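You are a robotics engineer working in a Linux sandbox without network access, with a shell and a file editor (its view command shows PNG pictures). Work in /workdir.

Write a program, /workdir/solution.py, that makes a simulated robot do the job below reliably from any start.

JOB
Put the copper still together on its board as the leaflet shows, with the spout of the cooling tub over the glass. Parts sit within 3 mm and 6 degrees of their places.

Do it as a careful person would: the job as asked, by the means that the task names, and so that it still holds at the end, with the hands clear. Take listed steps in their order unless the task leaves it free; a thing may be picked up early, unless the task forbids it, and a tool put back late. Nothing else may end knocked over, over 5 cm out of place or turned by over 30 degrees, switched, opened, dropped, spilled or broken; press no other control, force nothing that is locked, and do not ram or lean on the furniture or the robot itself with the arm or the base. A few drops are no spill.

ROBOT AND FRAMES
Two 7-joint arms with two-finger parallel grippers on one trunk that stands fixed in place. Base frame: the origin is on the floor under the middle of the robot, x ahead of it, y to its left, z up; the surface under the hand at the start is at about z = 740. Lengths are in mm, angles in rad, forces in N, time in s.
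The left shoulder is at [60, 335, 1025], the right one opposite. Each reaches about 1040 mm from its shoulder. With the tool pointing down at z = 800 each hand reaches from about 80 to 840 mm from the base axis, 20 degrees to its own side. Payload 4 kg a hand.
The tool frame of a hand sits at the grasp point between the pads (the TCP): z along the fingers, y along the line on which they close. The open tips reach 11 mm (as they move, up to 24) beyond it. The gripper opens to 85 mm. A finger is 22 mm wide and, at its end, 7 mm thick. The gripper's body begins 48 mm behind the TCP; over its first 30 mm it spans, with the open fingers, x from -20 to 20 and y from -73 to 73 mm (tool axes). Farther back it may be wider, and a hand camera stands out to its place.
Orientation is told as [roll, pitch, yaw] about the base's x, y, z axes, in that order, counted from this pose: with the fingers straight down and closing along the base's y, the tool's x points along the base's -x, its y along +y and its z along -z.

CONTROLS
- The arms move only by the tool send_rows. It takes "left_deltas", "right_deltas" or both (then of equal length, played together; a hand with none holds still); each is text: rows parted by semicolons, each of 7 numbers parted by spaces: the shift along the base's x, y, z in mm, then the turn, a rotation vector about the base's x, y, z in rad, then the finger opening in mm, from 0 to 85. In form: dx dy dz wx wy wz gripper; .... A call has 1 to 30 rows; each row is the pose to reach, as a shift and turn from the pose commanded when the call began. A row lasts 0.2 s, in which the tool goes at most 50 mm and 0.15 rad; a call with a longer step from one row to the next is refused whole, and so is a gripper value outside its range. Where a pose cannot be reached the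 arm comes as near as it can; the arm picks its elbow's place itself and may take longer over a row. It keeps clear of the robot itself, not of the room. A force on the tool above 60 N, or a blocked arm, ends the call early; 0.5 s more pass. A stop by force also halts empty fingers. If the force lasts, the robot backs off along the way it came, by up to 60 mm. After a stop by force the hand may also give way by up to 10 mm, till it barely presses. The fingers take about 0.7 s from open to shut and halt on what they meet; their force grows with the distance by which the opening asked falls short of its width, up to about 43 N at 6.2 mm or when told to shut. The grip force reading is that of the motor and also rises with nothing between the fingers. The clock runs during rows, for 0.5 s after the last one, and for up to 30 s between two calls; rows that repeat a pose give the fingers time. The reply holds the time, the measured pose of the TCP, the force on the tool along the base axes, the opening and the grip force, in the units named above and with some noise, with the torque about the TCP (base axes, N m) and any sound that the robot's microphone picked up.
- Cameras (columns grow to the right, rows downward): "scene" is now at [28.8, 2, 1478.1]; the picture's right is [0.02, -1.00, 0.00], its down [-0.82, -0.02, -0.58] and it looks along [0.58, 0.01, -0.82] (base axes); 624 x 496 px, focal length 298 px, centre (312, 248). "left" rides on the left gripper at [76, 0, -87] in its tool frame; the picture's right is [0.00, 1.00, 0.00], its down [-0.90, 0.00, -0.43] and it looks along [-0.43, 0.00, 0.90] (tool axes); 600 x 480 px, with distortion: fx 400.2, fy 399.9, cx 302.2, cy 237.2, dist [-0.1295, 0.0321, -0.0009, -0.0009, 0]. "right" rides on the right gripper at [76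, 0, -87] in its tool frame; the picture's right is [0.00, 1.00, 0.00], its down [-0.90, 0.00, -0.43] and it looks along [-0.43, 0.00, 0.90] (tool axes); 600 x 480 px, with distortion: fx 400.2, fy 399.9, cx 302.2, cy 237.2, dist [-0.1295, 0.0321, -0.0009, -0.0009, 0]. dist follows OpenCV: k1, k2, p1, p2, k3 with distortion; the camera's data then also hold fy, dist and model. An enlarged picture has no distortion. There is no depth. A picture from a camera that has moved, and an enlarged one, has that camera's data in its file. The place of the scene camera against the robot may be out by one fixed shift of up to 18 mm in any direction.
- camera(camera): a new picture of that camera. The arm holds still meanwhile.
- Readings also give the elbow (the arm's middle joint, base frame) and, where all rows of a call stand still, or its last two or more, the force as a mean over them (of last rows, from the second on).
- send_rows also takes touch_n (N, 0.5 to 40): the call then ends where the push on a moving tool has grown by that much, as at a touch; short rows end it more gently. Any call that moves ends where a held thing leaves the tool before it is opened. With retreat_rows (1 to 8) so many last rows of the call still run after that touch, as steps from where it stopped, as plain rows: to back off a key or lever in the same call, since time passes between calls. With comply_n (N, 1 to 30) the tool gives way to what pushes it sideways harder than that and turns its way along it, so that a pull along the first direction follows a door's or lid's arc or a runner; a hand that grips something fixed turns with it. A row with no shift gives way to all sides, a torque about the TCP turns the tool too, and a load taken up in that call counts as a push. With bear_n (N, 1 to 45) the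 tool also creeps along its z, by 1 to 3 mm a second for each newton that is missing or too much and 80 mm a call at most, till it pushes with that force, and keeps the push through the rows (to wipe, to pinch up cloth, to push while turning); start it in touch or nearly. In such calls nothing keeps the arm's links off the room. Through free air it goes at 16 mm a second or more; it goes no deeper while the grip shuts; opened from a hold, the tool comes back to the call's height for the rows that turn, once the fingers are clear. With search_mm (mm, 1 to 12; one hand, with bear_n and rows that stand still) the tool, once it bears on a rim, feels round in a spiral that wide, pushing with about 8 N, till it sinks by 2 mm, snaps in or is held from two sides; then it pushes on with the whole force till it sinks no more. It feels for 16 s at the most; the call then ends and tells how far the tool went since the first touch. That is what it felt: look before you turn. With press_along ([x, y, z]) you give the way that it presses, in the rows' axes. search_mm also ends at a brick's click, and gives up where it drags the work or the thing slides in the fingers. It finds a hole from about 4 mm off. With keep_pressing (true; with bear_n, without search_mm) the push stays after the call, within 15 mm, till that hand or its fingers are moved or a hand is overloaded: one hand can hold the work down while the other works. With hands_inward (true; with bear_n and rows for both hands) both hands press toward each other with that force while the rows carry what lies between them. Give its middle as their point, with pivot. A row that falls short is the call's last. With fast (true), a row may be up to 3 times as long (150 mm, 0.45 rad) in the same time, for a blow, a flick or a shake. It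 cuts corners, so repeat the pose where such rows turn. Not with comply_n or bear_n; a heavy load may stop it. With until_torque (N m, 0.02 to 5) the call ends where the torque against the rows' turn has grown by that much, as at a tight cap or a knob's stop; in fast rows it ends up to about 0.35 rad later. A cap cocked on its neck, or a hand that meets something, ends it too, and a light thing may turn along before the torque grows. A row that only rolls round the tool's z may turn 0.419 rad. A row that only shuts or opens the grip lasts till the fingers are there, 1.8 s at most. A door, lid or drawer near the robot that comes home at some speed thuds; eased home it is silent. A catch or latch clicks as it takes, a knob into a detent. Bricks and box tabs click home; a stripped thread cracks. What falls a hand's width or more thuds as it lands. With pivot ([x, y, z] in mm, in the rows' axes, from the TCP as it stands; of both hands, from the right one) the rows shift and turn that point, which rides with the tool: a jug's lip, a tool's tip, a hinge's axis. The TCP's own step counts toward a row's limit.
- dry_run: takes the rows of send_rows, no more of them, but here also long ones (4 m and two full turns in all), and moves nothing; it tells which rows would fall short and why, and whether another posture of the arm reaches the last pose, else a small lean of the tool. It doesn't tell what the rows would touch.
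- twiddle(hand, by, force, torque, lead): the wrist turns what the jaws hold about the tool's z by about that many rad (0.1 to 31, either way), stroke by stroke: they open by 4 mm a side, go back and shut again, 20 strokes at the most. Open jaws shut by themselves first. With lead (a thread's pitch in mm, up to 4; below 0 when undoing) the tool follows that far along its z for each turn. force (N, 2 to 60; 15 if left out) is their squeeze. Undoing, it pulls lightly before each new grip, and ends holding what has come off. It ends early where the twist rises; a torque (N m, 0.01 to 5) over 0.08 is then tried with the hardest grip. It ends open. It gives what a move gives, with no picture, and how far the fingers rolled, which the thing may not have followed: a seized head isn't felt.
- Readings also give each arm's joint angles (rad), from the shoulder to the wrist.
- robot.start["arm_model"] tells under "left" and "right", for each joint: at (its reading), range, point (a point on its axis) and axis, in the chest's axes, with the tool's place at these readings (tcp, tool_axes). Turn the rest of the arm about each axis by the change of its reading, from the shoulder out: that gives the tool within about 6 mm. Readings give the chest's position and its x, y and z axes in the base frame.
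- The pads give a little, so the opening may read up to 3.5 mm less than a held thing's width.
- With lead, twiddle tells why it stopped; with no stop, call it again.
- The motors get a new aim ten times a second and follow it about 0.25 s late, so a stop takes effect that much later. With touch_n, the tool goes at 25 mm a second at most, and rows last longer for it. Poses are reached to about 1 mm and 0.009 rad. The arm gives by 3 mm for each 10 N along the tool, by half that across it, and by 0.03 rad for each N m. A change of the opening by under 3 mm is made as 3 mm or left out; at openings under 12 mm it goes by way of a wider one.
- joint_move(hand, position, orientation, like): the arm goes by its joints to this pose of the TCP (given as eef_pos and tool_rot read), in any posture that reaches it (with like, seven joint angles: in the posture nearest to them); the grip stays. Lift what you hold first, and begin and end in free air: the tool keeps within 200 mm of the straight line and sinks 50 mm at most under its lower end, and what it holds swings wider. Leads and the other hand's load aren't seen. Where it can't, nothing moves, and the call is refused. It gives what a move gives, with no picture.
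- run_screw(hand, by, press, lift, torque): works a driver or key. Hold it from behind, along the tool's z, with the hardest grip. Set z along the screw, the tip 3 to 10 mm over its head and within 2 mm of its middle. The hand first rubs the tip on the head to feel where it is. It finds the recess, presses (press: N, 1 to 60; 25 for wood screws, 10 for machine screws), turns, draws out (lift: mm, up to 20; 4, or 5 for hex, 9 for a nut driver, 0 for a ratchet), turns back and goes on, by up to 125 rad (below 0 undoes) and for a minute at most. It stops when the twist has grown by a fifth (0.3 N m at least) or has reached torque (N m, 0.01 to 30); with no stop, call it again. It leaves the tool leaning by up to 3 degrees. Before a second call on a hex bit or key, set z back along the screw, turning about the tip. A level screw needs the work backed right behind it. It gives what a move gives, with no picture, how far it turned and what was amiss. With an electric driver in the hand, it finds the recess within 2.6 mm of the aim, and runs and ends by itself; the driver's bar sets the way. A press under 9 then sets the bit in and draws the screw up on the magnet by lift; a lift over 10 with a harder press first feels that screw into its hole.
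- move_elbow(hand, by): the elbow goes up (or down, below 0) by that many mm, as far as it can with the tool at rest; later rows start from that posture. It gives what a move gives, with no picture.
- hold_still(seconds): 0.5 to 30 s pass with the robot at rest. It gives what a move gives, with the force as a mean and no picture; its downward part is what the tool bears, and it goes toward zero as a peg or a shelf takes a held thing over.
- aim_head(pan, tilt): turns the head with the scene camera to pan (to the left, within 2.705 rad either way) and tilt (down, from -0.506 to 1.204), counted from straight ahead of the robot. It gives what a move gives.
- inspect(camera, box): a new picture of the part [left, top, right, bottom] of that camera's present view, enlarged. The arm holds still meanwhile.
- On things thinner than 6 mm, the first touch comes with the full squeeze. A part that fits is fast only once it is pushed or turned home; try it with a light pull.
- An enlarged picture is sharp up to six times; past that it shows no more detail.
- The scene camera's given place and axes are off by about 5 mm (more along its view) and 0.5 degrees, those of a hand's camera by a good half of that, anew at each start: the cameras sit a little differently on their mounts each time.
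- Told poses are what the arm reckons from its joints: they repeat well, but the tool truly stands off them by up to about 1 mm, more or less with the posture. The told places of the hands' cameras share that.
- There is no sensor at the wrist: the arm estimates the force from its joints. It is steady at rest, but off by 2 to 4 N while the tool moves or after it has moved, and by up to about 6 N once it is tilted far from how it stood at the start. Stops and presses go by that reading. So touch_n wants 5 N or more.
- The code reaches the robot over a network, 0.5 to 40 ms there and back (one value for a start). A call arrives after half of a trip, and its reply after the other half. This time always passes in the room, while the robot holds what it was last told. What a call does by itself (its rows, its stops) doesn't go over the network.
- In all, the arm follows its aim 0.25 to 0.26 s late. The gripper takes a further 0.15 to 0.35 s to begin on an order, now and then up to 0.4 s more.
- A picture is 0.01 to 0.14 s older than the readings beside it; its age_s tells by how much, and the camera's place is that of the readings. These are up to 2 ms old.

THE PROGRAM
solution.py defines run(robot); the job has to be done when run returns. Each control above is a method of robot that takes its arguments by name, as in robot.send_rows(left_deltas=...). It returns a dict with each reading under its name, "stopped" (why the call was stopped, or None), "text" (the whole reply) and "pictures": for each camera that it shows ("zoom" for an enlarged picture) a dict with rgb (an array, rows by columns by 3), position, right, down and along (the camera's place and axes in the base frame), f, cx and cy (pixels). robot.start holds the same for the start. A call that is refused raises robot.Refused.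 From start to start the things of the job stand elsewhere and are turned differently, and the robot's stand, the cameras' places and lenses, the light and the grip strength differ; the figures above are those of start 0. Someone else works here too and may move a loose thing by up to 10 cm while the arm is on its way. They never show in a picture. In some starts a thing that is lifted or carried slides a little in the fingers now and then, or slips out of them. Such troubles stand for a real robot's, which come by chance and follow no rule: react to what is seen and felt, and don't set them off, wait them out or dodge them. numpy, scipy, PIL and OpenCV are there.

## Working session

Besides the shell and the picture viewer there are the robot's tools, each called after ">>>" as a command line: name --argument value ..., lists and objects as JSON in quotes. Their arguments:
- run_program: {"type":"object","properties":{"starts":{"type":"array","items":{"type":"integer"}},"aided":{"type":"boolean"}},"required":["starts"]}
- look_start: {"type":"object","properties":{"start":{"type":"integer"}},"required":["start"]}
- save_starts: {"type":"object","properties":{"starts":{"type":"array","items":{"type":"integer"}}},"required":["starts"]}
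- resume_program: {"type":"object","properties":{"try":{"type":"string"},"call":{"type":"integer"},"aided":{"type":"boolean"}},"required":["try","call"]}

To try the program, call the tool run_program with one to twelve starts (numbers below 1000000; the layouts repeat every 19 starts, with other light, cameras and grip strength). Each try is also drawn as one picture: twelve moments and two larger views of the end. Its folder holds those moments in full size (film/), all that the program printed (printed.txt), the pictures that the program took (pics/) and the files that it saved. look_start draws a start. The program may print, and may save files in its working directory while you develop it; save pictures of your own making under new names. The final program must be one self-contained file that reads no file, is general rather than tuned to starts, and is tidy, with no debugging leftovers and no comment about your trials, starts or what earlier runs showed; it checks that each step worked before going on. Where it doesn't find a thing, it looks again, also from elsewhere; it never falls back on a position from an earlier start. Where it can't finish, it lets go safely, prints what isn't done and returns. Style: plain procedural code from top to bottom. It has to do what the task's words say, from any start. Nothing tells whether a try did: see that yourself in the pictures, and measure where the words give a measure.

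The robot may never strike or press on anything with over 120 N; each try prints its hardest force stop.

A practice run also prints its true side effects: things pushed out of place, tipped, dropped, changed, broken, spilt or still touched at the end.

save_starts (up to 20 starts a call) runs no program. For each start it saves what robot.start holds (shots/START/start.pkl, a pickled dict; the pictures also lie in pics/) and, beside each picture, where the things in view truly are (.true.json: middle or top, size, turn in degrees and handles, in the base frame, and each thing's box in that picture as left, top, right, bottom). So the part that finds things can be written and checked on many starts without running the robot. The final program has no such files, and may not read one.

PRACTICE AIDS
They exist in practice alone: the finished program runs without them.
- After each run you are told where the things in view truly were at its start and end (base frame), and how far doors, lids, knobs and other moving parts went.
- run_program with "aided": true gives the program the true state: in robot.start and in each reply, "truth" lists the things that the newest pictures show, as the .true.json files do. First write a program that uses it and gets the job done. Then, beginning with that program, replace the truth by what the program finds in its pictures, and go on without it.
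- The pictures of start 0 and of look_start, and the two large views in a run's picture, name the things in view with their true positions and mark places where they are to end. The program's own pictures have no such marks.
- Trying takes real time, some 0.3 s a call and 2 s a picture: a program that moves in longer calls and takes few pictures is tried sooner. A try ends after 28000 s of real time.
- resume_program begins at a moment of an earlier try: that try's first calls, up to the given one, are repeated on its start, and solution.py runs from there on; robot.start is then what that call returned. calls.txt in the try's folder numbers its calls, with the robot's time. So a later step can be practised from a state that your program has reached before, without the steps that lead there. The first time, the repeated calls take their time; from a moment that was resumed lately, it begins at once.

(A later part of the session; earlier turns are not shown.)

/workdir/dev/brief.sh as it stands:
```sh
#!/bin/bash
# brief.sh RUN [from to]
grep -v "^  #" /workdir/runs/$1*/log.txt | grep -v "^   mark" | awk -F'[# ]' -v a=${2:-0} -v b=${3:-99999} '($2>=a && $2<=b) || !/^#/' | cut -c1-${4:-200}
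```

>>> run_program --starts '[113,114,115,116,117,118,119,120,121,122,123,124]' --aided true

```text
start 113: the program ran to its end; ended at 595 s after 483 calls; force stops 0; side effects: none; picture: runs/036_start113/film.png
truly, at the start (base frame, mm): still board middle [506.0, -37.0, 753.0], turned -90.0 degrees; spirit burner middle [659.0, -62.0, 758.0], turned -94.0 degrees; iron tripod middle [518.0, 226.0, 767.0], turned 157.0 degrees; iron tripod middle [451.0, -441.0, 767.0], turned -3.0 degrees; copper boiler middle [590.0, 437.0, 783.0], turned -68.0 degrees; brass sieve middle [413.0, 367.0, 759.0], turned 66.0 degrees; onion head middle [660.0, 164.0, 777.0], turned 35.0 degrees; tasting glass middle [347.0, -409.0, 762.0], turned -96.0 degrees; cooling tub middle [602.0, -485.0, 781.0], turned 52.0 degrees; copper coil middle [660.0, -286.0, 792.0], turned -73.0 degrees; swan neck middle [382.0, 54.0, 799.0], turned -92.0 degrees; dial thermometer middle [546.0, -283.0, 754.0], turned 8.0 degrees; pipe rest middle [382.0, 54.0, 768.0], turned -92.0 degrees; thermometer rest middle [380.0, -210.0, 749.0], turned -90.0 degrees
truly, at the end (base frame, mm): still board middle [506.0, -37.0, 753.0], turned -90.0 degrees; spirit burner middle [506.0, 58.0, 776.0], turned -79.0 degrees; iron tripod middle [504.0, 62.0, 785.0], turned 120.0 degrees; iron tripod middle [507.0, -88.0, 785.0], turned 90.0 degrees; copper boiler middle [506.0, 59.0, 847.0], turned -112.0 degrees; brass sieve middle [506.0, 59.0, 892.0], turned 20.0 degrees; onion head middle [506.0, 58.0, 917.0], turned 21.0 degrees; tasting glass middle [506.0, -169.0, 780.0], turned -157.0 degrees; cooling tub middle [507.0, -104.0, 845.0], turned -89.0 degrees;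 copper coil middle [506.0, -91.0, 868.0], turned -90.0 degrees; swan neck middle [506.0, -17.0, 958.0], turned -90.0 degrees; dial thermometer middle [506.0, 32.0, 1009.0], turned -90.0 degrees
VERDICT ok burn 0.0/0 trip 0.9/0 trip 1.1/0 boil 1.1/0 siev 1.4/0 head 0.5/0 gla

start 114: the program ran to its end; ended at 610 s after 505 calls; force stops 0; side effects: none; picture: runs/036_start114/film.png
truly, at the start (base frame, mm): still board middle [496.0, 104.0, 753.0], turned -93.0 degrees; spirit burner middle [401.0, 508.0, 758.0], turned 161.0 degrees; iron tripod middle [491.0, 380.0, 767.0], turned -53.0 degrees; iron tripod middle [381.0, -397.0, 767.0], turned 60.0 degrees; copper boiler middle [660.0, 401.0, 783.0], turned -79.0 degrees; brass sieve middle [666.0, 172.0, 759.0], turned -4.0 degrees; onion head middle [686.0, 52.0, 777.0], turned 86.0 degrees; tasting glass middle [473.0, -140.0, 762.0], turned 116.0 degrees; cooling tub middle [733.0, -125.0, 781.0], turned 87.0 degrees; copper coil middle [542.0, -287.0, 792.0], turned -63.0 degrees; swan neck middle [377.0, -1.0, 799.0], turned -89.0 degrees; dial thermometer middle [354.0, 219.0, 754.0], turned 68.0 degrees; thermometer rest middle [380.0, -160.0, 749.0], turned -90.0 degrees; pipe rest middle [377.0, -1.0, 768.0], turned -89.0 degrees; leaflet middle [889.0, 279.0, 873.0], turned -87.0 degrees
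truly, at the end (base frame, mm): still board middle [496.0, 104.0, 753.0], turned -93.0 degrees; iron tripod middle [498.0, 196.0, 785.0], turned -123.0 degrees; iron tripod middle [493.0, 54.0, 785.0], turned 87.0 degrees; copper boiler middle [500.0, 199.0, 847.0], turned -110.0 degrees; brass sieve middle [500.0, 199.0, 892.0], turned -7.0 degrees; onion head middle [500.0, 200.0, 917.0], turned 99.0 degrees; tasting glass middle [489.0, -28.0, 780.0], turned 129.0 degrees; cooling tub middle [492.0, 38.0, 845.0], turned -93.0 degrees; copper coil middle [494.0, 50.0, 868.0], turned -93.0 degrees; swan neck middle [497.0, 125.0, 957.0], turned -93.0 degrees; dial thermometer middle [499.0, 174.0, 1009.0], turned -92.0 degrees
VERDICT ok burn 1.0/0 trip 1.0/0 trip 1.4/0 boil 1.1/0 siev 1.4/0 head 1.6/0 gla

start 115: the program ran to its end; ended at 778 s after 601 calls; force stops 0; side effects: none; picture: runs/036_start115/film.png
truly, at the start (base frame, mm): still board middle [709.0, 58.0, 753.0], turned 92.0 degrees; spirit burner middle [502.0, 405.0, 758.0], turned 123.0 degrees; iron tripod middle [443.0, 261.0, 767.0], turned 173.0 degrees; iron tripod middle [466.0, -272.0, 767.0], turned 21.0 degrees; copper boiler middle [645.0, 510.0, 783.0], turned -99.0 degrees; brass sieve middle [572.0, 35.0, 759.0], turned -4.0 degrees; onion head middle [559.0, 214.0, 777.0], turned -10.0 degrees; tasting glass middle [765.0, -261.0, 762.0], turned -154.0 degrees; cooling tub middle [649.0, -427.0, 781.0], turned -41.0 degrees; copper coil middle [558.0, -101.0, 792.0], turned 87.0 degrees; swan neck middle [433.0, 57.0, 799.0], turned -84.0 degrees; dial thermometer middle [367.0, -40.0, 754.0], turned -87.0 degrees; pipe rest middle [433.0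, 57.0, 768.0], turned -84.0 degrees; thermometer rest middle [430.0, -110.0, 749.0], turned -90.0 degrees
truly, at the end (base frame, mm): still board middle [709.0, 58.0, 753.0], turned 92.0 degrees; spirit burner middle [711.0, -37.0, 776.0], turned 19.0 degrees; iron tripod middle [707.0, 110.0, 785.0], turned -88.0 degrees; iron tripod middle [713.0, -40.0, 785.0], turned -59.0 degrees; copper boiler middle [711.0, -36.0, 847.0], turned -129.0 degrees; brass sieve middle [711.0, -36.0, 892.0], turned -47.0 degrees; onion head middle [711.0, -37.0, 917.0], turned -38.0 degrees; tasting glass middle [705.0, 192.0, 780.0], turned 162.0 degrees; cooling tub middle [706.0, 126.0, 845.0], turned 92.0 degrees; copper coil middle [706.0, 112.0, 868.0], turned 92.0 degrees; swan neck middle [709.0, 37.0, 957.0], turned 92.0 degrees; dial thermometer middle [710.0, -12.0, 1009.0], turned 92.0 degrees
VERDICT ok burn 1.3/0 trip 1.2/1 trip 0.7/0 boil 1.7/0 siev 1.9/0 head 1.4/0 gla

start 116: the program ran to its end; ended at 656 s after 527 calls; force stops 0; side effects: none; picture: runs/036_start116/film.png
truly, at the start (base frame, mm): still board middle [398.0, -42.0, 753.0], turned -88.0 degrees; spirit burner middle [253.0, 379.0, 758.0], turned 116.0 degrees; iron tripod middle [332.0, 236.0, 767.0], turned 157.0 degrees; iron tripod middle [290.0, -399.0, 767.0], turned -97.0 degrees; copper boiler middle [470.0, 412.0, 783.0], turned 129.0 degrees; brass sieve middle [254.0, 94.0, 759.0], turned 17.0 degrees; onion head middle [509.0, 238.0, 777.0], turned 14.0 degrees; tasting glass middle [607.0, -363.0, 762.0], turned -131.0 degrees; cooling tub middle [468.0, -327.0, 781.0], turned 11.0 degrees; copper coil middle [603.0, -81.0, 792.0], turned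 121.0 degrees; swan neck middle [256.0, -74.0, 799.0], turned -90.0 degrees; dial thermometer middle [393.0, -558.0, 754.0], turned 51.0 degrees; thermometer rest middle [280.0, -210.0, 749.0], turned -90.0 degrees; pipe rest middle [256.0, -74.0, 768.0], turned -90.0 degrees; leaflet middle [694.0, 344.0, 873.0], turned -90.0 degrees; cider bottle middle [830.0, -470.0, 890.0], turned -133.0 degrees
truly, at the end (base frame, mm): still board middle [398.0, -42.0, 753.0], turned -88.0 degrees; iron tripod middle [392.0, 56.0, 785.0], turned 122.0 degrees; iron tripod middle [403.0, -98.0, 785.0], turned -28.0 degrees; copper boiler middle [394.0, 52.0, 847.0], turned 72.0 degrees; onion head middle [394.0, 52.0, 917.0], turned -13.0 degrees; tasting glass middle [403.0, -175.0, 780.0], turned -93.0 degrees; cooling tub middle [400.0, -111.0, 845.0], turned -88.0 degrees; copper coil middle [400.0, -97.0, 868.0], turned -88.0 degrees; swan neck middle [397.0, -22.0, 957.0], turned -88.0 degrees; dial thermometer middle [395.0, 27.0, 1009.0], turned -87.0 degrees
VERDICT ok burn 0.7/0 trip 0.8/0 trip 0.7/0 boil 1.3/0 siev 1.5/0 head 1.3/0 gla

start 117: the program ran to its end; ended at 603 s after 487 calls; force stops 0; side effects: none; picture: runs/036_start117/film.png
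truly, at the start (base frame, mm): still board middle [475.0, 2.0, 753.0], turned 96.0 degrees; spirit burner middle [391.0, 480.0, 758.0], turned 160.0 degrees; iron tripod middle [381.0, 310.0, 767.0], turned -6.0 degrees; iron tripod middle [320.0, -289.0, 767.0], turned -175.0 degrees; copper boiler middle [562.0, 412.0, 783.0], turned 88.0 degrees; brass sieve middle [305.0, 182.0, 759.0], turned 9.0 degrees; onion head middle [580.0, 256.0, 777.0], turned 69.0 degrees; tasting glass middle [436.0, -438.0, 762.0], turned 155.0 degrees; cooling tub middle [733.0, -331.0, 781.0], turned 171.0 degrees; copper coil middle [659.0, -166.0, 792.0], turned 100.0 degrees; swan neck middle [339.0, -1.0, 799.0], turned -94.0 degrees; dial thermometer middle [449.0, -319.0, 754.0], turned 12.0 degrees; thermometer rest middle [330.0, -160.0, 749.0], turned -90.0 degrees; pipe rest middle [339.0, -1.0, 768.0], turned -94.0 degrees; leaflet middle [827.0, 192.0, 873.0], turned -96.0 degrees
truly, at the end (base frame, mm): still board middle [475.0, 2.0, 753.0], turned 96.0 degrees; iron tripod middle [470.0, 53.0, 785.0], turned -83.0 degrees; iron tripod middle [487.0, -95.0, 785.0], turned -54.0 degrees; copper boiler middle [486.0, -91.0, 847.0], turned 35.0 degrees; onion head middle [486.0, -91.0, 917.0], turned 31.0 degrees; tasting glass middle [461.0, 134.0, 780.0], turned -153.0 degrees; cooling tub middle [468.0, 71.0, 845.0], turned 97.0 degrees; copper coil middle [469.0, 57.0, 868.0], turned 96.0 degrees; swan neck middle [477.0, -17.0, 957.0], turned 96.0 degrees; dial thermometer middle [483.0, -66.0, 1009.0], turned 96.0 degrees
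VERDICT ok burn 1.2/0 trip 0.4/0 trip 0.3/1 boil 1.9/0 siev 1.5/0 head 1.9/0 gla

start 118: the program ran to its end; ended at 681 s after 569 calls; force stops 0; side effects: none; picture: runs/036_start118/film.png
truly, at the start (base frame, mm): still board middle [471.0, 8.0, 753.0], turned -88.0 degrees; spirit burner middle [322.0, 420.0, 758.0], turned -154.0 degrees; iron tripod middle [368.0, 283.0, 767.0], turned -20.0 degrees; iron tripod middle [398.0, -284.0, 767.0], turned -162.0 degrees; copper boiler middle [467.0, 425.0, 783.0], turned 88.0 degrees; brass sieve middle [340.0, 168.0, 759.0], turned -160.0 degrees; onion head middle [558.0, 252.0, 777.0], turned -73.0 degrees; tasting glass middle [547.0, -404.0, 762.0], turned -103.0 degrees; cooling tub middle [742.0, -342.0, 781.0], turned 2.0 degrees; copper coil middle [597.0, -238.0, 792.0], turned -65.0 degrees; swan neck middle [325.0, -7.0, 799.0], turned -89.0 degrees; dial thermometer middle [620.0, -112.0, 754.0], turned -35.0 degrees; thermometer rest middle [330.0, -160.0, 749.0], turned -90.0 degrees; pipe rest middle [325.0, -7.0, 768.0], turned -89.0 degrees; leaflet middle [766.0, 315.0, 873.0], turned -95.0 degrees
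truly, at the end (base frame, mm): still board middle [471.0, 8.0, 753.0], turned -88.0 degrees; spirit burner middle [468.0, 103.0, 776.0], turned 178.0 degrees; iron tripod middle [472.0, 104.0, 785.0], turned 2.0 degrees; iron tripod middle [470.0, -48.0, 785.0], turned -148.0 degrees; copper boiler middle [468.0, 104.0, 847.0], turned 45.0 degrees; brass sieve middle [468.0, 103.0, 892.0], turned -173.0 degrees; onion head middle [468.0, 103.0, 917.0], turned -102.0 degrees; tasting glass middle [475.0, -124.0, 780.0], turned -70.0 degrees; cooling tub middle [474.0, -60.0, 845.0], turned -88.0 degrees; copper coil middle [473.0, -47.0, 868.0], turned -86.0 degrees; swan neck middle [471.0, 28.0, 957.0], turned -88.0 degrees; dial thermometer middle [469.0, 78.0, 1009.0], turned -88.0 degrees
VERDICT ok burn 0.3/0 trip 1.2/0 trip 0.9/0 boil 1.2/0 siev 1.1/0 head 0.6/0 gla

start 119: the program ran to its end; ended at 626 s after 533 calls; force stops 0; side effects: none; picture: runs/036_start119/film.png
truly, at the start (base frame, mm): still board middle [472.0, 80.0, 753.0], turned -89.0 degrees; spirit burner middle [329.0, 342.0, 758.0], turned 4.0 degrees; iron tripod middle [297.0, 508.0, 767.0], turned -148.0 degrees; iron tripod middle [422.0, -235.0, 767.0], turned -127.0 degrees; copper boiler middle [603.0, 409.0, 783.0], turned 173.0 degrees; brass sieve middle [349.0, 268.0, 759.0], turned -121.0 degrees; onion head middle [619.0, 188.0, 777.0], turned -54.0 degrees; tasting glass middle [303.0, -184.0, 762.0], turned 153.0 degrees; cooling tub middle [627.0, -327.0, 781.0], turned -147.0 degrees; copper coil middle [621.0, -146.0, 792.0], turned -60.0 degrees; swan neck middle [314.0, 79.0, 799.0], turned -97.0 degrees; dial thermometer middle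 [590.0, 47.0, 754.0], turned -78.0 degrees; thermometer rest middle [330.0, -60.0, 749.0], turned -90.0 degrees; pipe rest middle [314.0, 79.0, 768.0], turned -97.0 degrees; leaflet middle [826.0, 339.0, 873.0], turned -96.0 degrees; cider bottle middle [880.0, -320.0, 890.0], turned -133.0 degrees
truly, at the end (base frame, mm): still board middle [472.0, 80.0, 753.0], turned -89.0 degrees; iron tripod middle [468.0, 178.0, 785.0], turned 121.0 degrees; iron tripod middle [471.0, 23.0, 785.0], turned -149.0 degrees; copper boiler middle [470.0, 175.0, 847.0], turned 144.0 degrees; brass sieve middle [470.0, 175.0, 892.0], turned -133.0 degrees; onion head middle [470.0, 174.0, 917.0], turned -68.0 degrees; tasting glass middle [476.0, -53.0, 780.0], turned 171.0 degrees; cooling tub middle [475.0, 11.0, 845.0], turned -88.0 degrees; copper coil middle [474.0, 25.0, 868.0], turned -89.0 degrees; swan neck middle [472.0, 99.0, 957.0], turned -88.0 degrees; dial thermometer middle [471.0, 148.0, 1009.0], turned -89.0 degrees
VERDICT ok burn 0.3/0 trip 0.5/0 trip 1.1/0 boil 0.6/0 siev 1.1/0 head 1.2/0 gla

start 120: the program ran to its end; ended at 590 s after 483 calls; force stops 0; side effects: none; picture: runs/036_start120/film.png
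truly, at the start (base frame, mm): still board middle [415.0, -51.0, 753.0], turned -90.0 degrees; spirit burner middle [496.0, 435.0, 758.0], turned -151.0 degrees; iron tripod middle [324.0, 286.0, 767.0], turned -125.0 degrees; iron tripod middle [283.0, -396.0, 767.0], turned 143.0 degrees; copper boiler middle [496.0, 231.0, 783.0], turned 167.0 degrees; brass sieve middle [264.0, 121.0, 759.0], turned 70.0 degrees; onion head middle [553.0, 42.0, 777.0], turned -90.0 degrees; tasting glass middle [316.0, -533.0, 762.0], turned 83.0 degrees; cooling tub middle [451.0, -402.0, 781.0], turned -103.0 degrees; copper coil middle [604.0, -129.0, 792.0], turned 90.0 degrees; swan neck middle [270.0, -27.0, 799.0], turned -95.0 degrees; dial thermometer middle [299.0, -289.0, 754.0], turned -170.0 degrees; leaflet middle [761.0, 197.0, 873.0], turned -86.0 degrees; thermometer rest middle [280.0, -210.0, 749.0], turned -90.0 degrees; pipe rest middle [270.0, -27.0, 768.0], turned -95.0 degrees; cider bottle middle [830.0, -470.0, 890.0], turned -133.0 degrees
truly, at the end (base frame, mm): still board middle [415.0, -51.0, 753.0], turned -90.0 degrees; iron tripod middle [412.0, 42.0, 785.0], turned -120.0 degrees; iron tripod middle [411.0, -107.0, 785.0], turned -150.0 degrees; copper boiler middle [414.0, 45.0, 847.0], turned 139.0 degrees; onion head middle [414.0, 44.0, 917.0], turned -105.0 degrees; tasting glass middle [415.0, -183.0, 780.0], turned 175.0 degrees; cooling tub middle [413.0, -119.0, 845.0], turned -90.0 degrees; copper coil middle [415.0, -106.0, 868.0], turned -90.0 degrees; swan neck middle [415.0, -31.0, 957.0], turned -90.0 degrees; dial thermometer middle [414.0, 18.0, 1009.0], turned -89.0 degrees
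VERDICT ok burn 1.0/0 trip 1.6/0 trip 1.2/0 boil 1.5/0 siev 1.4/0 head 1.1/0 gla

start 121: the program ran to its end; ended at 605 s after 486 calls; force stops 0; side effects: none; picture: runs/036_start121/film.png
truly, at the start (base frame, mm): still board middle [449.0, -120.0, 753.0], turned 89.0 degrees; spirit burner middle [400.0, 361.0, 758.0], turned 158.0 degrees; iron tripod middle [372.0, 240.0, 767.0], turned -95.0 degrees; iron tripod middle [407.0, -395.0, 767.0], turned 86.0 degrees; copper boiler middle [549.0, 235.0, 783.0], turned 75.0 degrees; brass sieve middle [454.0, 119.0, 759.0], turned -2.0 degrees; onion head middle [602.0, 1.0, 777.0], turned 83.0 degrees; tasting glass middle [443.0, -529.0, 762.0], turned 136.0 degrees; cooling tub middle [715.0, -420.0, 781.0], turned 137.0 degrees; copper coil middle [610.0, -125.0, 792.0], turned 109.0 degrees; swan neck middle [309.0, -20.0, 799.0], turned -98.0 degrees; dial thermometer middle [316.0, -363.0, 754.0], turned 34.0 degrees; pipe rest middle [309.0, -20.0, 768.0], turned -98.0 degrees; thermometer rest middle [330.0, -260.0, 749.0], turned -90.0 degrees
truly, at the end (base frame, mm): still board middle [449.0, -120.0, 753.0], turned 89.0 degrees; spirit burner middle [449.0, -215.0, 776.0], turned 171.0 degrees; iron tripod middle [449.0, -69.0, 785.0], turned -90.0 degrees; iron tripod middle [444.0, -214.0, 785.0], turned 179.0 degrees; copper boiler middle [448.0, -214.0, 847.0], turned 29.0 degrees; brass sieve middle [448.0, -215.0, 892.0], turned -63.0 degrees; onion head middle [448.0, -215.0, 917.0], turned 51.0 degrees; tasting glass middle [450.0, 14.0, 780.0], turned -150.0 degrees; cooling tub middle [450.0, -51.0, 845.0], turned 89.0 degrees; copper coil middle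 [449.0, -65.0, 868.0], turned 89.0 degrees; swan neck middle [449.0, -139.0, 957.0], turned 89.0 degrees; dial thermometer middle [449.0, -188.0, 1009.0], turned 89.0 degrees
VERDICT ok burn 1.7/0 trip 1.0/0 trip 1.0/1 boil 1.3/0 siev 1.2/0 head 0.8/0 gla

start 122: the program ran to its end; ended at 606 s after 495 calls; force stops 0; side effects: none; picture: runs/036_start122/film.png
truly, at the start (base frame, mm): still board middle [453.0, 2.0, 753.0], turned -92.0 degrees; spirit burner middle [437.0, 250.0, 758.0], turned 83.0 degrees; iron tripod middle [311.0, 324.0, 767.0], turned -171.0 degrees; iron tripod middle [351.0, -278.0, 767.0], turned 104.0 degrees; copper boiler middle [473.0, 463.0, 783.0], turned 109.0 degrees; brass sieve middle [592.0, 50.0, 759.0], turned -165.0 degrees; onion head middle [613.0, -128.0, 777.0], turned -74.0 degrees; tasting glass middle [416.0, -408.0, 762.0], turned -7.0 degrees; cooling tub middle [607.0, -400.0, 781.0], turned -156.0 degrees; copper coil middle [576.0, -255.0, 792.0], turned 103.0 degrees; swan neck middle [339.0, 38.0, 799.0], turned -90.0 degrees; dial thermometer middle [430.0, -503.0, 754.0], turned 47.0 degrees; pipe rest middle [339.0, 38.0, 768.0], turned -90.0 degrees; thermometer rest middle [330.0, -160.0, 749.0], turned -90.0 degrees; cider bottle middle [850.0, -530.0, 890.0], turned -129.0 degrees
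truly, at the end (base frame, mm): still board middle [453.0, 2.0, 753.0], turned -92.0 degrees; spirit burner middle [458.0, 97.0, 776.0], turned 66.0 degrees; iron tripod middle [455.0, 100.0, 785.0], turned 118.0 degrees; iron tripod middle [451.0, -49.0, 785.0], turned 88.0 degrees; copper boiler middle [457.0, 97.0, 847.0], turned 62.0 degrees; brass sieve middle [458.0, 97.0, 892.0], turned -167.0 degrees; onion head middle [458.0, 96.0, 917.0], turned -61.0 degrees; tasting glass middle [448.0, -131.0, 780.0], turned 18.0 degrees; cooling tub middle [450.0, -66.0, 845.0], turned -92.0 degrees; copper coil middle [452.0, -54.0, 868.0], turned -92.0 degrees; swan neck middle [455.0, 21.0, 958.0], turned -92.0 degrees; dial thermometer middle [457.0, 70.0, 1009.0], turned -92.0 degrees
VERDICT ok burn 1.7/0 trip 0.4/0 trip 0.4/0 boil 0.8/0 siev 2.0/0 head 2.0/0 gla

start 123: the program ran to its end; ended at 611 s after 499 calls; force stops 0; side effects: none; picture: runs/036_start123/film.png
truly, at the start (base frame, mm): still board middle [415.0, -14.0, 753.0], turned -90.0 degrees; spirit burner middle [340.0, 442.0, 758.0], turned -91.0 degrees; iron tripod middle [369.0, 235.0, 767.0], turned 10.0 degrees; iron tripod middle [347.0, -472.0, 767.0], turned 77.0 degrees; copper boiler middle [535.0, 361.0, 783.0], turned -160.0 degrees; brass sieve middle [358.0, 351.0, 759.0], turned 64.0 degrees; onion head middle [579.0, 185.0, 777.0], turned -100.0 degrees; tasting glass middle [300.0, -286.0, 762.0], turned 123.0 degrees; cooling tub middle [516.0, -535.0, 781.0], turned -75.0 degrees; copper coil middle [562.0, -168.0, 792.0], turned -100.0 degrees; swan neck middle [273.0, -49.0, 799.0], turned -93.0 degrees; dial thermometer middle [536.0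, -266.0, 754.0], turned -85.0 degrees; cider bottle middle [830.0, -470.0, 890.0], turned -133.0 degrees; cider bottle middle [800.0, -580.0, 890.0], turned -129.0 degrees; pipe rest middle [273.0, -49.0, 768.0], turned -93.0 degrees; leaflet middle [766.0, 244.0, 873.0], turned -91.0 degrees
truly, at the end (base frame, mm): still board middle [415.0, -14.0, 753.0], turned -90.0 degrees; spirit burner middle [414.0, 81.0, 776.0], turned -122.0 degrees; iron tripod middle [419.0, 81.0, 785.0], turned 0.0 degrees; iron tripod middle [415.0, -65.0, 785.0], turned 90.0 degrees; copper boiler middle [415.0, 81.0, 847.0], turned 154.0 degrees; brass sieve middle [415.0, 81.0, 892.0], turned 18.0 degrees; onion head middle [415.0, 81.0, 917.0], turned -116.0 degrees; tasting glass middle [414.0, -147.0, 780.0], turned 155.0 degrees; cooling tub middle [415.0, -83.0, 845.0], turned -89.0 degrees; copper coil middle [415.0, -68.0, 868.0], turned -90.0 degrees; swan neck middle [415.0, 6.0, 958.0], turned -90.0 degrees; dial thermometer middle [416.0, 55.0, 1009.0], turned -90.0 degrees
VERDICT ok burn 1.0/0 trip 0.4/0 trip 0.4/0 boil 0.5/0 siev 1.0/0 head 0.5/0 gla

start 124: the program ran to its end; ended at 584 s after 488 calls; force stops 0; side effects: none; picture: runs/036_start124/film.png
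truly, at the start (base frame, mm): still board middle [448.0, 133.0, 753.0], turned -88.0 degrees; spirit burner middle [418.0, 588.0, 758.0], turned -101.0 degrees; iron tripod middle [350.0, 384.0, 767.0], turned -156.0 degrees; iron tripod middle [412.0, -185.0, 767.0], turned 152.0 degrees; copper boiler middle [551.0, 566.0, 783.0], turned -141.0 degrees; brass sieve middle [375.0, 506.0, 759.0], turned -124.0 degrees; onion head middle [595.0, 308.0, 777.0], turned 112.0 degrees; tasting glass middle [513.0, -344.0, 762.0], turned -61.0 degrees; cooling tub middle [571.0, -162.0, 781.0], turned 96.0 degrees; copper coil middle [630.0, 52.0, 792.0], turned -175.0 degrees; swan neck middle [307.0, 127.0, 799.0], turned -97.0 degrees; dial thermometer middle [291.0, -239.0, 754.0], turned -105.0 degrees; thermometer rest middle [330.0, -60.0, 749.0], turned -90.0 degrees; pipe rest middle [307.0, 127.0, 768.0], turned -97.0 degrees; leaflet middle [799.0, 421.0, 873.0], turned -87.0 degrees
truly, at the end (base frame, mm): still board middle [448.0, 133.0, 753.0], turned -88.0 degrees; spirit burner middle [445.0, 227.0, 776.0], turned -164.0 degrees; iron tripod middle [442.0, 231.0, 785.0], turned 122.0 degrees; iron tripod middle [447.0, 75.0, 785.0], turned -148.0 degrees; copper boiler middle [444.0, 228.0, 847.0], turned 172.0 degrees; brass sieve middle [444.0, 228.0, 892.0], turned -167.0 degrees; onion head middle [444.0, 228.0, 917.0], turned 99.0 degrees; tasting glass middle [453.0, 0.0, 780.0], turned -19.0 degrees; cooling tub middle [451.0, 65.0, 845.0], turned -89.0 degrees; copper coil middle [450.0, 77.0, 868.0], turned -87.0 degrees; swan neck middle [447.0, 153.0, 957.0], turned -88.0 degrees; dial thermometer middle [445.0, 201.0, 1009.0], turned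 -87.0 degrees
VERDICT ok burn 1.0/0 trip 0.8/0 trip 1.1/0 boil 0.8/0 siev 1.2/0 head 0.8/0 gla
```

```bash
cd /workdir; for r in runs/036_*; do echo -n "${r#runs/036_}: "; grep -E "PRINT|search_mm" $r/log.txt | grep -v "put together" | cut -c1-90 | sed 's/PRINT Trying again: //' | tr '\n' '|'; echo " PUTs $(grep -c ' PUT ' $r/log.txt)"; grep VERDICT $r/log.txt | cut -c9-150; done
```

```text
start113:  PUTs 11
ok burn 0.0/0 trip 0.9/0 trip 1.1/0 boil 1.1/0 siev 1.4/0 head 0.5/0 glas 1.0/0 tub 2.3/1 coil 2.0/1 neck 1.4/0 ther 0.8/0 rss 343 t 595
start114: #65 the burner is not where it was| PUTs 11
ok burn 1.0/0 trip 1.0/0 trip 1.4/0 boil 1.1/0 siev 1.4/0 head 1.6/0 glas 0.8/0 tub 2.5/0 coil 1.5/0 neck 1.7/0 ther 1.5/1 rss 346 t 610
start115: #494 the thermometer is not where it was| PUTs 12
ok burn 1.3/0 trip 1.2/1 trip 0.7/0 boil 1.7/0 siev 1.9/0 head 1.4/0 glas 1.3/0 tub 0.9/0 coil 1.6/0 neck 1.9/0 ther 1.9/0 rss 329 t 778
start116: #376 the coil slipped out of the fingers| PUTs 11
ok burn 0.7/0 trip 0.8/0 trip 0.7/0 boil 1.3/0 siev 1.5/0 head 1.3/0 glas 0.4/0 tub 0.8/0 coil 0.7/0 neck 1.4/0 ther 1.0/1 rss 357 t 656
start117:  PUTs 11
ok burn 1.2/0 trip 0.4/0 trip 0.3/1 boil 1.9/0 siev 1.5/0 head 1.9/0 glas 0.3/0 tub 1.1/1 coil 0.8/0 neck 1.7/0 ther 1.3/0 rss 349 t 603
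start118: #103 the tripod 1 is not where it was|#443 the neck did not go in|  #452 r 2 rows [0.0, 0.0, 0.0] {'bear_n': 14, 'search_mm': 3, 'press_along': [0, 0, -1]}-| PUTs 13
ok burn 0.3/0 trip 1.2/0 trip 0.9/0 boil 1.2/0 siev 1.1/0 head 0.6/0 glas 1.1/0 tub 0.9/0 coil 0.7/2 neck 1.6/0 ther 1.4/0 rss 350 t 681
start119: #113 the tripod 1 slipped out of the fingers| PUTs 11
ok burn 0.3/0 trip 0.5/0 trip 1.1/0 boil 0.6/0 siev 1.1/0 head 1.2/0 glas 1.7/0 tub 1.7/1 coil 1.3/0 neck 1.8/1 ther 1.3/0 rss 360 t 625
start120:  PUTs 11
ok burn 1.0/0 trip 1.6/0 trip 1.2/0 boil 1.5/0 siev 1.4/0 head 1.1/0 glas 1.0/0 tub 2.1/0 coil 0.7/0 neck 1.4/0 ther 1.3/1 rss 346 t 590
start121:  PUTs 11
ok burn 1.7/0 trip 1.0/0 trip 1.0/1 boil 1.3/0 siev 1.2/0 head 0.8/0 glas 1.7/0 tub 0.7/0 coil 1.2/0 neck 1.8/0 ther 1.8/0 rss 354 t 605
start122:  PUTs 11
ok burn 1.7/0 trip 0.4/0 trip 0.4/0 boil 0.8/0 siev 2.0/0 head 2.0/0 glas 0.4/0 tub 1.7/1 coil 2.2/1 neck 2.2/0 ther 2.0/0 rss 361 t 606
start123: #172 the boiler is not where it was| PUTs 11
ok burn 1.0/0 trip 0.4/0 trip 0.4/0 boil 0.5/0 siev 1.0/0 head 0.5/0 glas 1.0/0 tub 0.7/1 coil 1.2/0 neck 1.4/0 ther 1.3/0 rss 350 t 611
start124: #155 the tripod 2 did not go in| PUTs 11
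ok burn 1.0/0 trip 0.8/0 trip 1.1/0 boil 0.8/0 siev 1.2/0 head 0.8/0 glas 0.4/0 tub 1.1/1 coil 1.3/1 neck 1.4/0 ther 1.4/1 rss 341 t 584
```

```bash
cd /workdir && dev/brief.sh 036_start115 485 610 200 | grep -v -E "^mounts|^rss|rest|VERD" | head -40; echo; awk -F'[# ]+' '{n=$2+0} n>=425 && n<=530' runs/036_start118/log.txt | grep -v -E "pause|track" | cut -c1-190 | head -60; echo;  awk -F'[# ]+' '{n=$2+0} n>=143 && n<=162' runs/036_start124/log.txt | cut -c1-190
```

```text
   dial True [0.7] ([-0.4, -1.0, 0.0], 0.0)
#486 examine thermometer True 1 views [0.67, 0.67] ([366.6, -41.0, 740.0], [-0.0, 0.0, -86.8]) ([-0.4, -1.0, 0.0], 0.0) off 
#486 PLAN thermometer 0 right 30 depth 13 tipz 16.1 lean [0.52, 0.52] span/bend/roll/twist [[534.0, 670.0], [1.1, 1.2], [-0.5, 2.2], [0.4, -0.4]]  0.7s
#494 track thermometer right False 0.17 ([366.6, -41.0, 740.0], [-0.0, 0.0, -86.8]) ('TILT 50/0 mid', [-11.4, 42.0, 4.0])
#494 PRINT Trying again: the thermometer is not where it was
#502 seek thermometer right False 0.30 
#502 fallen right [(0.47, [372.0, -74.0, 742.0], 50), (0.39, [379.0, -122.0, 749.0], 79), (0.35, [373.0, -81.0, 739.0], 17)] 4s
   dial True [0.59] ('TILT 50/50 mid', [-0.1, -0.1, 0.9])
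   dial True [0.51] ('TILT 50/49 mid', [-0.8, -0.6, -0.6])
   dial True [0.59] ('TILT 50/50 mid', [-0.8, -0.8, -0.8])
#515 examine thermometer True 3 views [0.63, 0.37, 0.32, 0.28, 0.63, 0.62, 0.62, 0.24, 0.31, 0.62, 0.65, 0.65, 0.65, 0.35, 0.64] ([373.8, -73.7, 740.2], [-18.1, 47.2, -95.3]) ('TILT 50/50 mid', [-0.8,
#515 PLAN thermometer 0 right 30 depth 13 tipz 22.0 lean [0.29, 1.05] span/bend/roll/twist [[497.0, 679.0], [1.0, 1.4], [-2.2, 1.8], [-0.1, 1.1]]  2.1s
#519 track thermometer right True 0.74 ([374.2, -73.3, 740.2], [-18.1, 47.2, -98.1]) ('TILT 50/50 mid', [-0.8, -0.6, -0.8])
#523 track thermometer right True 0.72 ([373.9, -73.1, 740.2], [-18.1, 47.2, -97.1]) ('TILT 50/50 mid', [-1.0, -0.3, -0.8])
#530 inhand thermometer 0.57 change ([0.8, 1.5, 0.1], [0.1, -0.1, 1.3]) ('TILT 51/50 mid', [-1.2, -0.3, -0.0])
#530 PLAN thermometer 0 right 30 depth 13 tipz 21.4 lean [0.29, 1.05] span/bend/roll/twist [[500.0, 676.0], [1.0, 1.4], [-2.2, 1.8], [-0.1, 1.1]]  0.1s
#535 inhand thermometer 0.63 change ([-0.5, -1.8, 1.2], [0.5, 0.0, -0.1]) ([-0.3, 2.8, -1.3], -4.0)
#537 still 0.47 change ([-0.2, 0.9, -0.0], [-0.0, 0.0, 0.1]) ([-2.0, -0.3, 0.0], -0.0)
#543 inhand thermometer 0.59 change ([0.1, -0.1, 0.1], [-0.1, 0.0, -0.2]) ([-0.3, 2.8, -1.6], -4.0)
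#547 PUT thermometer
   dial True [0.73] ([-1.0, 0.7, 0.8], -0.0)
#549 examine thermometer True 1 views [0.62, 0.61] ([710.0, -10.3, 995.8], [0.0, 0.0, 98.8]) ([-1.0, 0.7, 0.8], -0.0) off ([1.0, -0.9, -0.0], [0.0, -0.0, 7.0])
#549 PLAN thermometer 0 right 30 depth 13 tipz 21.3 lean [0.52, 0.52] span/bend/roll/twist [[648.0, 638.0], [1.0, 1.0], [0.7, 0.6], [0.3, 0.3]]  0.4s
#553 track thermometer right True 0.62 ([710.5, -10.6, 995.8], [0.0, 0.0, 98.7]) ([-0.5, 0.4, 0.8], -0.0)
#557 track thermometer right True 0.58 ([710.8, -10.7, 995.8], [0.0, 0.0, 98.7]) ([-0.2, 0.3, 0.8], -0.0)
#564 inhand thermometer 0.53 change ([0.0, 0.1, 0.1], [-0.2, -0.0, -0.0]) ([-0.4, 1.0, 1.3], -0.0)
#564 PLAN thermometer 0 right 30 depth 13 tipz 21.7 lean [0.53, 0.53] span/bend/roll/twist [[657.0, 639.0], [1.1, 1.0], [0.7, 0.6], [0.3, 0.3]]  0.1s
#569 inhand thermometer 0.51 change ([0.1, -0.1, 0.2], [-0.1, -0.0, 0.0]) ([0.5, 1.0, 0.6], -0.0)
#571 still 0.59 change ([0.2, -0.2, 0.0], [0.0, 0.0, -0.0]) ([-1.9, -0.1, 0.0], -0.0)
#577 inhand thermometer 0.55 change ([-0.3, 0.1, -0.0], [-0.1, -0.0, -0.1]) ([0.1, 0.7, 0.7], -0.0)
#581 PUT thermometer
   dial True [0.73] ([-0.5, -0.2, -3.3], -0.0)
   dial True [0.71] ([-1.2, 0.5, -2.9], -0.0)
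   dial True [0.57] ([-0.3, 0.4, 0.8], -0.0)
#591 examine thermometer True 3 views [0.66, 0.66, 0.68, 0.67, 0.67, 0.64, 0.64, 0.64, 0.64] ([709.7, -11.6, 995.8], [0.0, -0.0, 91.8]) ([-0.3, 0.4, 0.8], -0.0) off ([-0.5, -0.5, -0.0], [-0.0, -0.0, 0
#601 review [] [0.77, 0.72, 0.52, 0.62, 0.61, 0.61, 0.77, 0.43, 0.67, 0.61]
#601 PRINT The still is put together.
real 1061 s

  #426 r 1 rows [-0.0, -0.6, 0.1] -> [325.3, -8.0, 826.4] [0.0, -0.0, -1.55] w24.1 F[-1.0, 0.0, 1.0] 
  #428 r 1 rows [0.0, 0.0, 0.0] -> [325.2, -7.8, 826.3] [0.0, -0.0, -1.55] w11.2 F[-2.0, 1.0, 1.0] 
  #430 r 5 rows [0.0, 0.0, 20.0] -> [324.7, -7.8, 846.2] [0.0, -0.0, -1.55] w11.2 F[-1.0, -0.0, -2.0] 
#432 inhand neck 0.77 change ([1.0, -0.3, -2.1], [0.1, 0.1, -0.1]) ([-0.1, 0.8, 1.7], 0.0)
#432 PLAN neck 0 right 11.5 depth 12.3 tipz 51.7 lean [0.0, 0.01] span/bend/roll/twist [[441.0, 611.0], [0.7, 1.3], [0.7, 0.9], [-0.0, -0.0]]  0.1s
  #434 r 14 rows [146.7, 35.1, 170.8] -> [470.6, 28.2, 1016.3] [0.01, -0.0, -1.54] w11.2 F[-2.0, 0.0, -1.0] 
#436 inhand neck 0.70 change ([-0.1, 0.2, 0.3], [0.1, 0.2, -0.1]) ([-0.5, 1.1, 1.3], -0.0)
#438 still 0.37 change ([6.5, -0.8, -0.0], [0.0, -0.0, 0.1]) ([0.0, -5.7, -0.0], 0.0)
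  #439 r 2 rows [-0.7, -6.6, -7.6] -> [471.2, 20.9, 1009.0] [0.01, -0.0, -1.53] w11.2 F[-1.0, 1.0, 0.0] 
  #440 r 1 rows [-0.1, 0.0, -8.0] -> [471.0, 20.1, 1000.3] [0.01, -0.0, -1.53] w11.2 F[-1.0, 2.0, -0.0] 
  #442 r 9 rows [-0.0, 0.1, -17.7] {'touch_n': 15}-> [471.1, 20.4, 997.2] [0.01, -0.0, -1.53] w11.2 F[0.0, -0.0, 2.0] stopped in row 8 (right hand): the force on the tool changed by as much 
  #443 r 4 rows [-0.4, 0.6, 20.0] -> [470.7, 22.2, 1017.2] [0.0, -0.01, -1.54] w11.2 F[-2.0, -0.0, -1.0] 
#443 PRINT Trying again: the neck did not go in
#443 PLAN neck 0 right 11.5 depth 12.3 tipz 51.9 lean [0.01, 0.01] span/bend/roll/twist [[624.0, 607.0], [1.4, 1.3], [0.9, 0.9], [-0.0, -0.0]]  0.1s
#445 inhand neck 0.71 change ([-0.0, 0.2, -0.4], [0.5, 0.2, -0.2]) ([-0.7, 0.2, 1.9], -0.0)
#447 still 0.37 change ([-1.1, -0.1, 0.0], [0.0, -0.0, -0.3]) ([-0.1, -4.6, -0.0], -0.0)
  #448 r 2 rows [-0.3, 1.0, -8.4] -> [470.0, 22.2, 1008.6] [0.01, -0.01, -1.54] w11.2 F[0.0, -0.0, -0.0] 
  #449 r 1 rows [0.1, -0.0, -8.0] -> [470.0, 22.3, 1000.7] [0.01, -0.01, -1.55] w11.2 F[-1.0, -1.0, 1.0] 
  #451 r 9 rows [0.1, -0.0, -17.8] {'touch_n': 15}-> [470.1, 22.4, 997.3] [0.01, -0.01, -1.55] w11.2 F[-0.0, -1.0, 1.0] stopped in row 8 (right hand): the force on the tool changed by as muc
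  #452 r 2 rows [0.0, 0.0, 0.0] {'bear_n': 14, 'search_mm': 3, 'press_along': [0, 0, -1]}-> [470.0, 26.3, 983.7] [0.02, 0.01, -1.55] w11.2 F[-1.0, 0.0, 1.0] stopped in row 2 (right hand): it
  #454 r 1 rows [0.0, 0.0, 0.0] -> [470.0, 26.3, 983.7] [0.02, 0.0, -1.55] w21.6 F[-2.0, -0.0, 1.0] 
  #456 r 6 rows [-1.0, -0.4, 55.0] -> [468.8, 26.0, 1038.5] [0.02, 0.01, -1.54] w21.6 F[-1.0, -0.0, -2.0] 
#456 PUT neck
#458 examine neck True 1 views [0.63, 0.63] ([470.1, 27.5, 908.4], [-0.0, 0.0, -88.4]) ([0.1, 0.5, 1.4], -0.0) off ([-4.2, -0.1, 0.0], [-0.0, 0.0, -0.2])
#458 PLAN neck 0 right 11.5 depth 12.3 tipz 53.5 lean [0.0, 0.0] span/bend/roll/twist [[611.0, 609.0], [1.3, 1.3], [0.9, 0.9], [0.0, -0.0]]  0.2s
  #460 r 4 rows [1.1, 1.6, 19.7] -> [470.1, 27.8, 1058.7] [-0.0, 0.0, -1.54] w24.4 F[-1.0, -1.0, -1.0] 
  #463 r 1 rows [-0.2, 0.2, -0.1] -> [470.1, 27.7, 1058.7] [0.0, 0.0, -1.54] w24.4 F[-1.0, -1.0, -1.0] 
  #464 r 15 rows [-0.0, 0.0, -72.0] {'touch_n': 8}-> [470.0, 27.4, 985.5] [0.0, 0.0, -1.54] w24.4 F[-2.0, -0.0, 1.0] 
  #467 r 1 rows [-0.0, 0.2, 0.1] -> [469.7, 27.7, 985.9] [0.0, 0.0, -1.55] w24.4 F[-1.0, -0.0, 1.0] 
  #469 r 1 rows [0.0, 0.0, 0.0] -> [469.8, 27.7, 986.0] [0.0, 0.0, -1.55] w11.2 F[-1.0, -1.0, 1.0] 
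  #471 r 5 rows [0.0, 0.0, 20.0] -> [469.6, 28.0, 1007.1] [0.0, 0.0, -1.55] w11.2 F[-2.0, -0.0, -3.0] 
#473 inhand neck 0.70 change ([0.1, -0.2, -0.6], [-0.6, 0.0, 0.2]) ([0.1, 0.3, 2.3], 0.0)
#473 PLAN neck 0 right 11.5 depth 12.3 tipz 52.5 lean [0.0, 0.01] span/bend/roll/twist [[620.0, 610.0], [1.4, 1.3], [0.9, 0.9], [0.0, 0.0]]  0.1s
  #475 r 1 rows [0.0, 0.0, 11.4] -> [469.7, 27.8, 1018.1] [0.0, 0.0, -1.55] w11.2 F[-1.0, -1.0, -2.0] 
  #476 r 1 rows [0.7, -4.7, -0.0] -> [470.9, 23.0, 1017.4] [-0.01, 0.0, -1.54] w11.2 F[-1.0, 0.0, -0.0] 
#478 inhand neck 0.73 change ([-0.0, 0.1, 0.1], [-0.1, 0.0, 0.1]) ([0.7, 0.7, 2.2], -0.0)
#480 still 0.42 change ([-1.2, -0.2, 0.0], [0.0, 0.0, -0.1]) ([-0.3, -3.4, -0.0], -0.0)
  #481 r 1 rows [-0.4, 1.3, -7.8] -> [470.1, 24.6, 1009.9] [-0.01, 0.0, -1.54] w11.2 F[-1.0, -0.0, -0.0] 
  #482 r 2 rows [0.0, -0.0, -8.0] -> [470.0, 24.6, 1001.7] [-0.01, 0.0, -1.54] w11.2 F[-2.0, 1.0, 0.0] 
  #484 r 9 rows [0.0, -0.0, -17.8] {'touch_n': 15}-> [470.1, 25.3, 986.8] [-0.01, -0.0, -1.54] w11.2 F[-0.0, 1.0, 6.0] 
  #486 r 1 rows [0.0, 0.0, 0.0] -> [470.1, 25.6, 986.7] [-0.01, -0.0, -1.54] w21.6 F[-1.0, -1.0, 2.0] 
  #488 r 6 rows [0.5, 0.1, 55.0] -> [470.6, 24.8, 1039.4] [-0.0, -0.0, -1.54] w21.6 F[-2.0, -0.0, -1.0] 
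#488 PUT neck
#490 examine neck True 1 views [0.62, 0.62] ([470.6, 28.3, 908.4], [-0.0, 0.0, -88.3]) ([0.6, 0.3, 1.4], -0.0) off ([-3.7, 0.6, 0.0], [-0.0, 0.0, -0.0])
#490 PLAN neck 1 right 11.5 depth 12.3 tipz 53.5 lean [0.0, 0.0] span/bend/roll/twist [[612.0, 609.0], [1.3, 1.3], [0.9, 0.9], [0.0, -0.0]]  7.9s
  #492 r 4 rows [-0.1, 3.6, 18.6] -> [469.9, 28.0, 1057.7] [-0.0, -0.0, -1.54] w24.8 F[-2.0, 0.0, -0.0] 
  #495 r 1 rows [0.0, 0.1, 0.1] -> [471.0, 27.9, 1057.7] [-0.0, -0.0, -1.55] w24.8 F[-1.0, 1.0, -1.0] 
  #496 r 15 rows [-0.1, 0.1, -71.8] {'touch_n': 8}-> [470.5, 28.7, 985.8] [-0.0, -0.0, -1.55] w24.8 F[-1.0, 0.0, 0.0] 
  #499 r 1 rows [-0.1, 0.1, 0.1] -> [470.5, 28.8, 986.2] [-0.0, -0.0, -1.55] w24.8 F[-1.0, 0.0, 0.0] 
  #501 r 1 rows [0.0, 0.0, 0.0] -> [470.5, 28.4, 986.3] [-0.0, 0.0, -1.55] w11.2 F[-0.0, -1.0, 0.0] 
  #503 r 5 rows [0.0, 0.0, 20.0] -> [470.5, 28.9, 1006.4] [-0.0, 0.01, -1.54] w11.2 F[-2.0, 0.0, -2.0] 
#505 inhand neck 0.72 change ([0.4, -0.2, -0.2], [-0.4, -0.0, 0.2]) ([0.8, 1.5, 1.4], -1.0)
#505 PLAN neck 1 right 11.5 depth 12.3 tipz 53.0 lean [0.01, 0.01] span/bend/roll/twist [[620.0, 612.0], [1.4, 1.3], [0.9, 0.9], [0.0, 0.0]]  0.1s
  #507 r 1 rows [0.0, 0.0, 11.9] -> [470.6, 28.3, 1018.1] [-0.0, 0.0, -1.54] w11.2 F[-1.0, -0.0, -1.0] 
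  #508 r 1 rows [-0.0, -4.3, 0.0] -> [470.5, 24.4, 1018.7] [-0.01, -0.0, -1.55] w11.2 F[-0.0, 0.0, -0.0] 
#510 inhand neck 0.72 change ([0.1, 0.2, -0.4], [0.1, -0.1, -0.0]) ([-0.1, 0.7, 2.9], -0.0)
#512 still 0.56 change ([-3.9, 1.0, 0.0], [-0.0, 0.0, 0.3]) ([0.6, 0.5, -0.0], 0.0)
  #513 r 2 rows [0.6, 3.8, -8.5] -> [470.9, 28.1, 1009.4] [-0.0, -0.0, -1.54] w11.2 F[-0.0, -1.0, 1.0] 
  #514 r 1 rows [0.0, 0.0, -7.9] -> [471.2, 28.3, 1001.8] [-0.0, -0.0, -1.54] w11.2 F[-1.0, 0.0, -0.0] 
  #516 r 9 rows [-0.0, -0.0, -17.8] {'touch_n': 15}-> [471.0, 28.1, 986.3] [-0.0, 0.0, -1.54] w11.2 F[-1.0, 0.0, 5.0] 

  #143 pause ([384.9, -219.1, 814.4], 7.5, [0.3, 0.4, -2.2])
#144 inhand tripod 2 0.66 change ([-0.3, 0.7, -0.5], [-0.4, -0.0, -1.4]) ([0.5, 0.1, 1.6], -120.0)
#144 PLAN tripod 2 0 left 8.1 depth 8 tipz 28.9 lean [0.01, 0.01] span/bend/roll/twist [[649.0, 513.0], [1.1, 0.8], [0.3, 0.9], [-0.0, 0.0]]  0.1s
  #146 l 12 rows [79.5, 253.9, 25.0] -> [464.1, 35.3, 840.0] [-0.01, 0.01, -2.86] w7.5 F[-1.0, -2.0, -2.0] 
  #147 pause ([464.4, 34.9, 839.4], 7.5, [-1.4, -0.7, -1.3])
#148 inhand tripod 2 0.72 change ([0.2, -0.3, -0.5], [-0.2, 0.2, -0.1]) ([0.4, -0.1, 1.4], -120.0)
  #149 pause ([464.4, 34.8, 839.5], 7.5, [-1.4, -0.7, -1.3])
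#150 still 0.67 change ([-0.8, 0.5, 0.0], [0.0, -0.0, -0.5]) ([0.8, -0.1, -0.0], -0.0)
  #151 l 2 rows [-0.5, 0.2, -8.5] -> [464.0, 34.2, 830.1] [-0.01, 0.0, -2.86] w7.5 F[-1.0, -0.0, -1.0] 
  #152 l 1 rows [-0.1, 0.1, -7.9] -> [463.8, 34.7, 822.9] [-0.01, 0.0, -2.86] w7.5 F[-1.0, 0.0, -1.0] 
  #153 pause ([463.7, 34.8, 822.5], 7.5, [-0.7, 0.2, -0.7])
  #154 l 7 rows [-0.1, 0.0, -13.5] {'touch_n': 15}-> [463.9, 33.6, 816.4] [-0.01, 0.0, -2.86] w7.5 F[-4.0, 1.0, 11.0] 
  #155 l 5 rows [-0.4, 1.3, 22.6] -> [463.7, 35.9, 832.1] [-0.01, -0.01, -2.87] w7.5 F[-0.0, 1.0, -3.0] 
#155 PRINT Trying again: the tripod 2 did not go in
#155 PLAN tripod 2 0 left 8.1 depth 8 tipz 28.4 lean [0.01, 0.01] span/bend/roll/twist [[519.0, 514.0], [0.9, 0.8], [0.9, 0.9], [-0.0, 0.0]]  0.1s
  #157 l 1 rows [0.0, 0.0, 6.9] -> [463.2, 36.1, 839.5] [-0.01, -0.0, -2.87] w7.5 F[-1.0, 0.0, -2.0] 
  #158 l 1 rows [-0.1, -1.0, -0.1] -> [463.2, 34.9, 838.6] [-0.01, 0.0, -2.87] w7.5 F[-1.0, 0.0, -1.0] 
  #159 pause ([463.4, 35.0, 838.5], 7.5, [-0.5, 0.8, -1.6])
#160 inhand tripod 2 0.72 change ([-0.4, -0.2, 5.1], [-0.0, -0.1, 0.1]) ([-0.2, 0.1, 0.4], -120.0)
  #161 pause ([463.5, 35.0, 838.6], 7.5, [-0.5, 0.8, -1.6])
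#162 still 0.71 change ([0.1, -0.0, -0.0], [-0.0, -0.0, 0.2]) ([0.7, -0.2, 0.0], 0.0)
```

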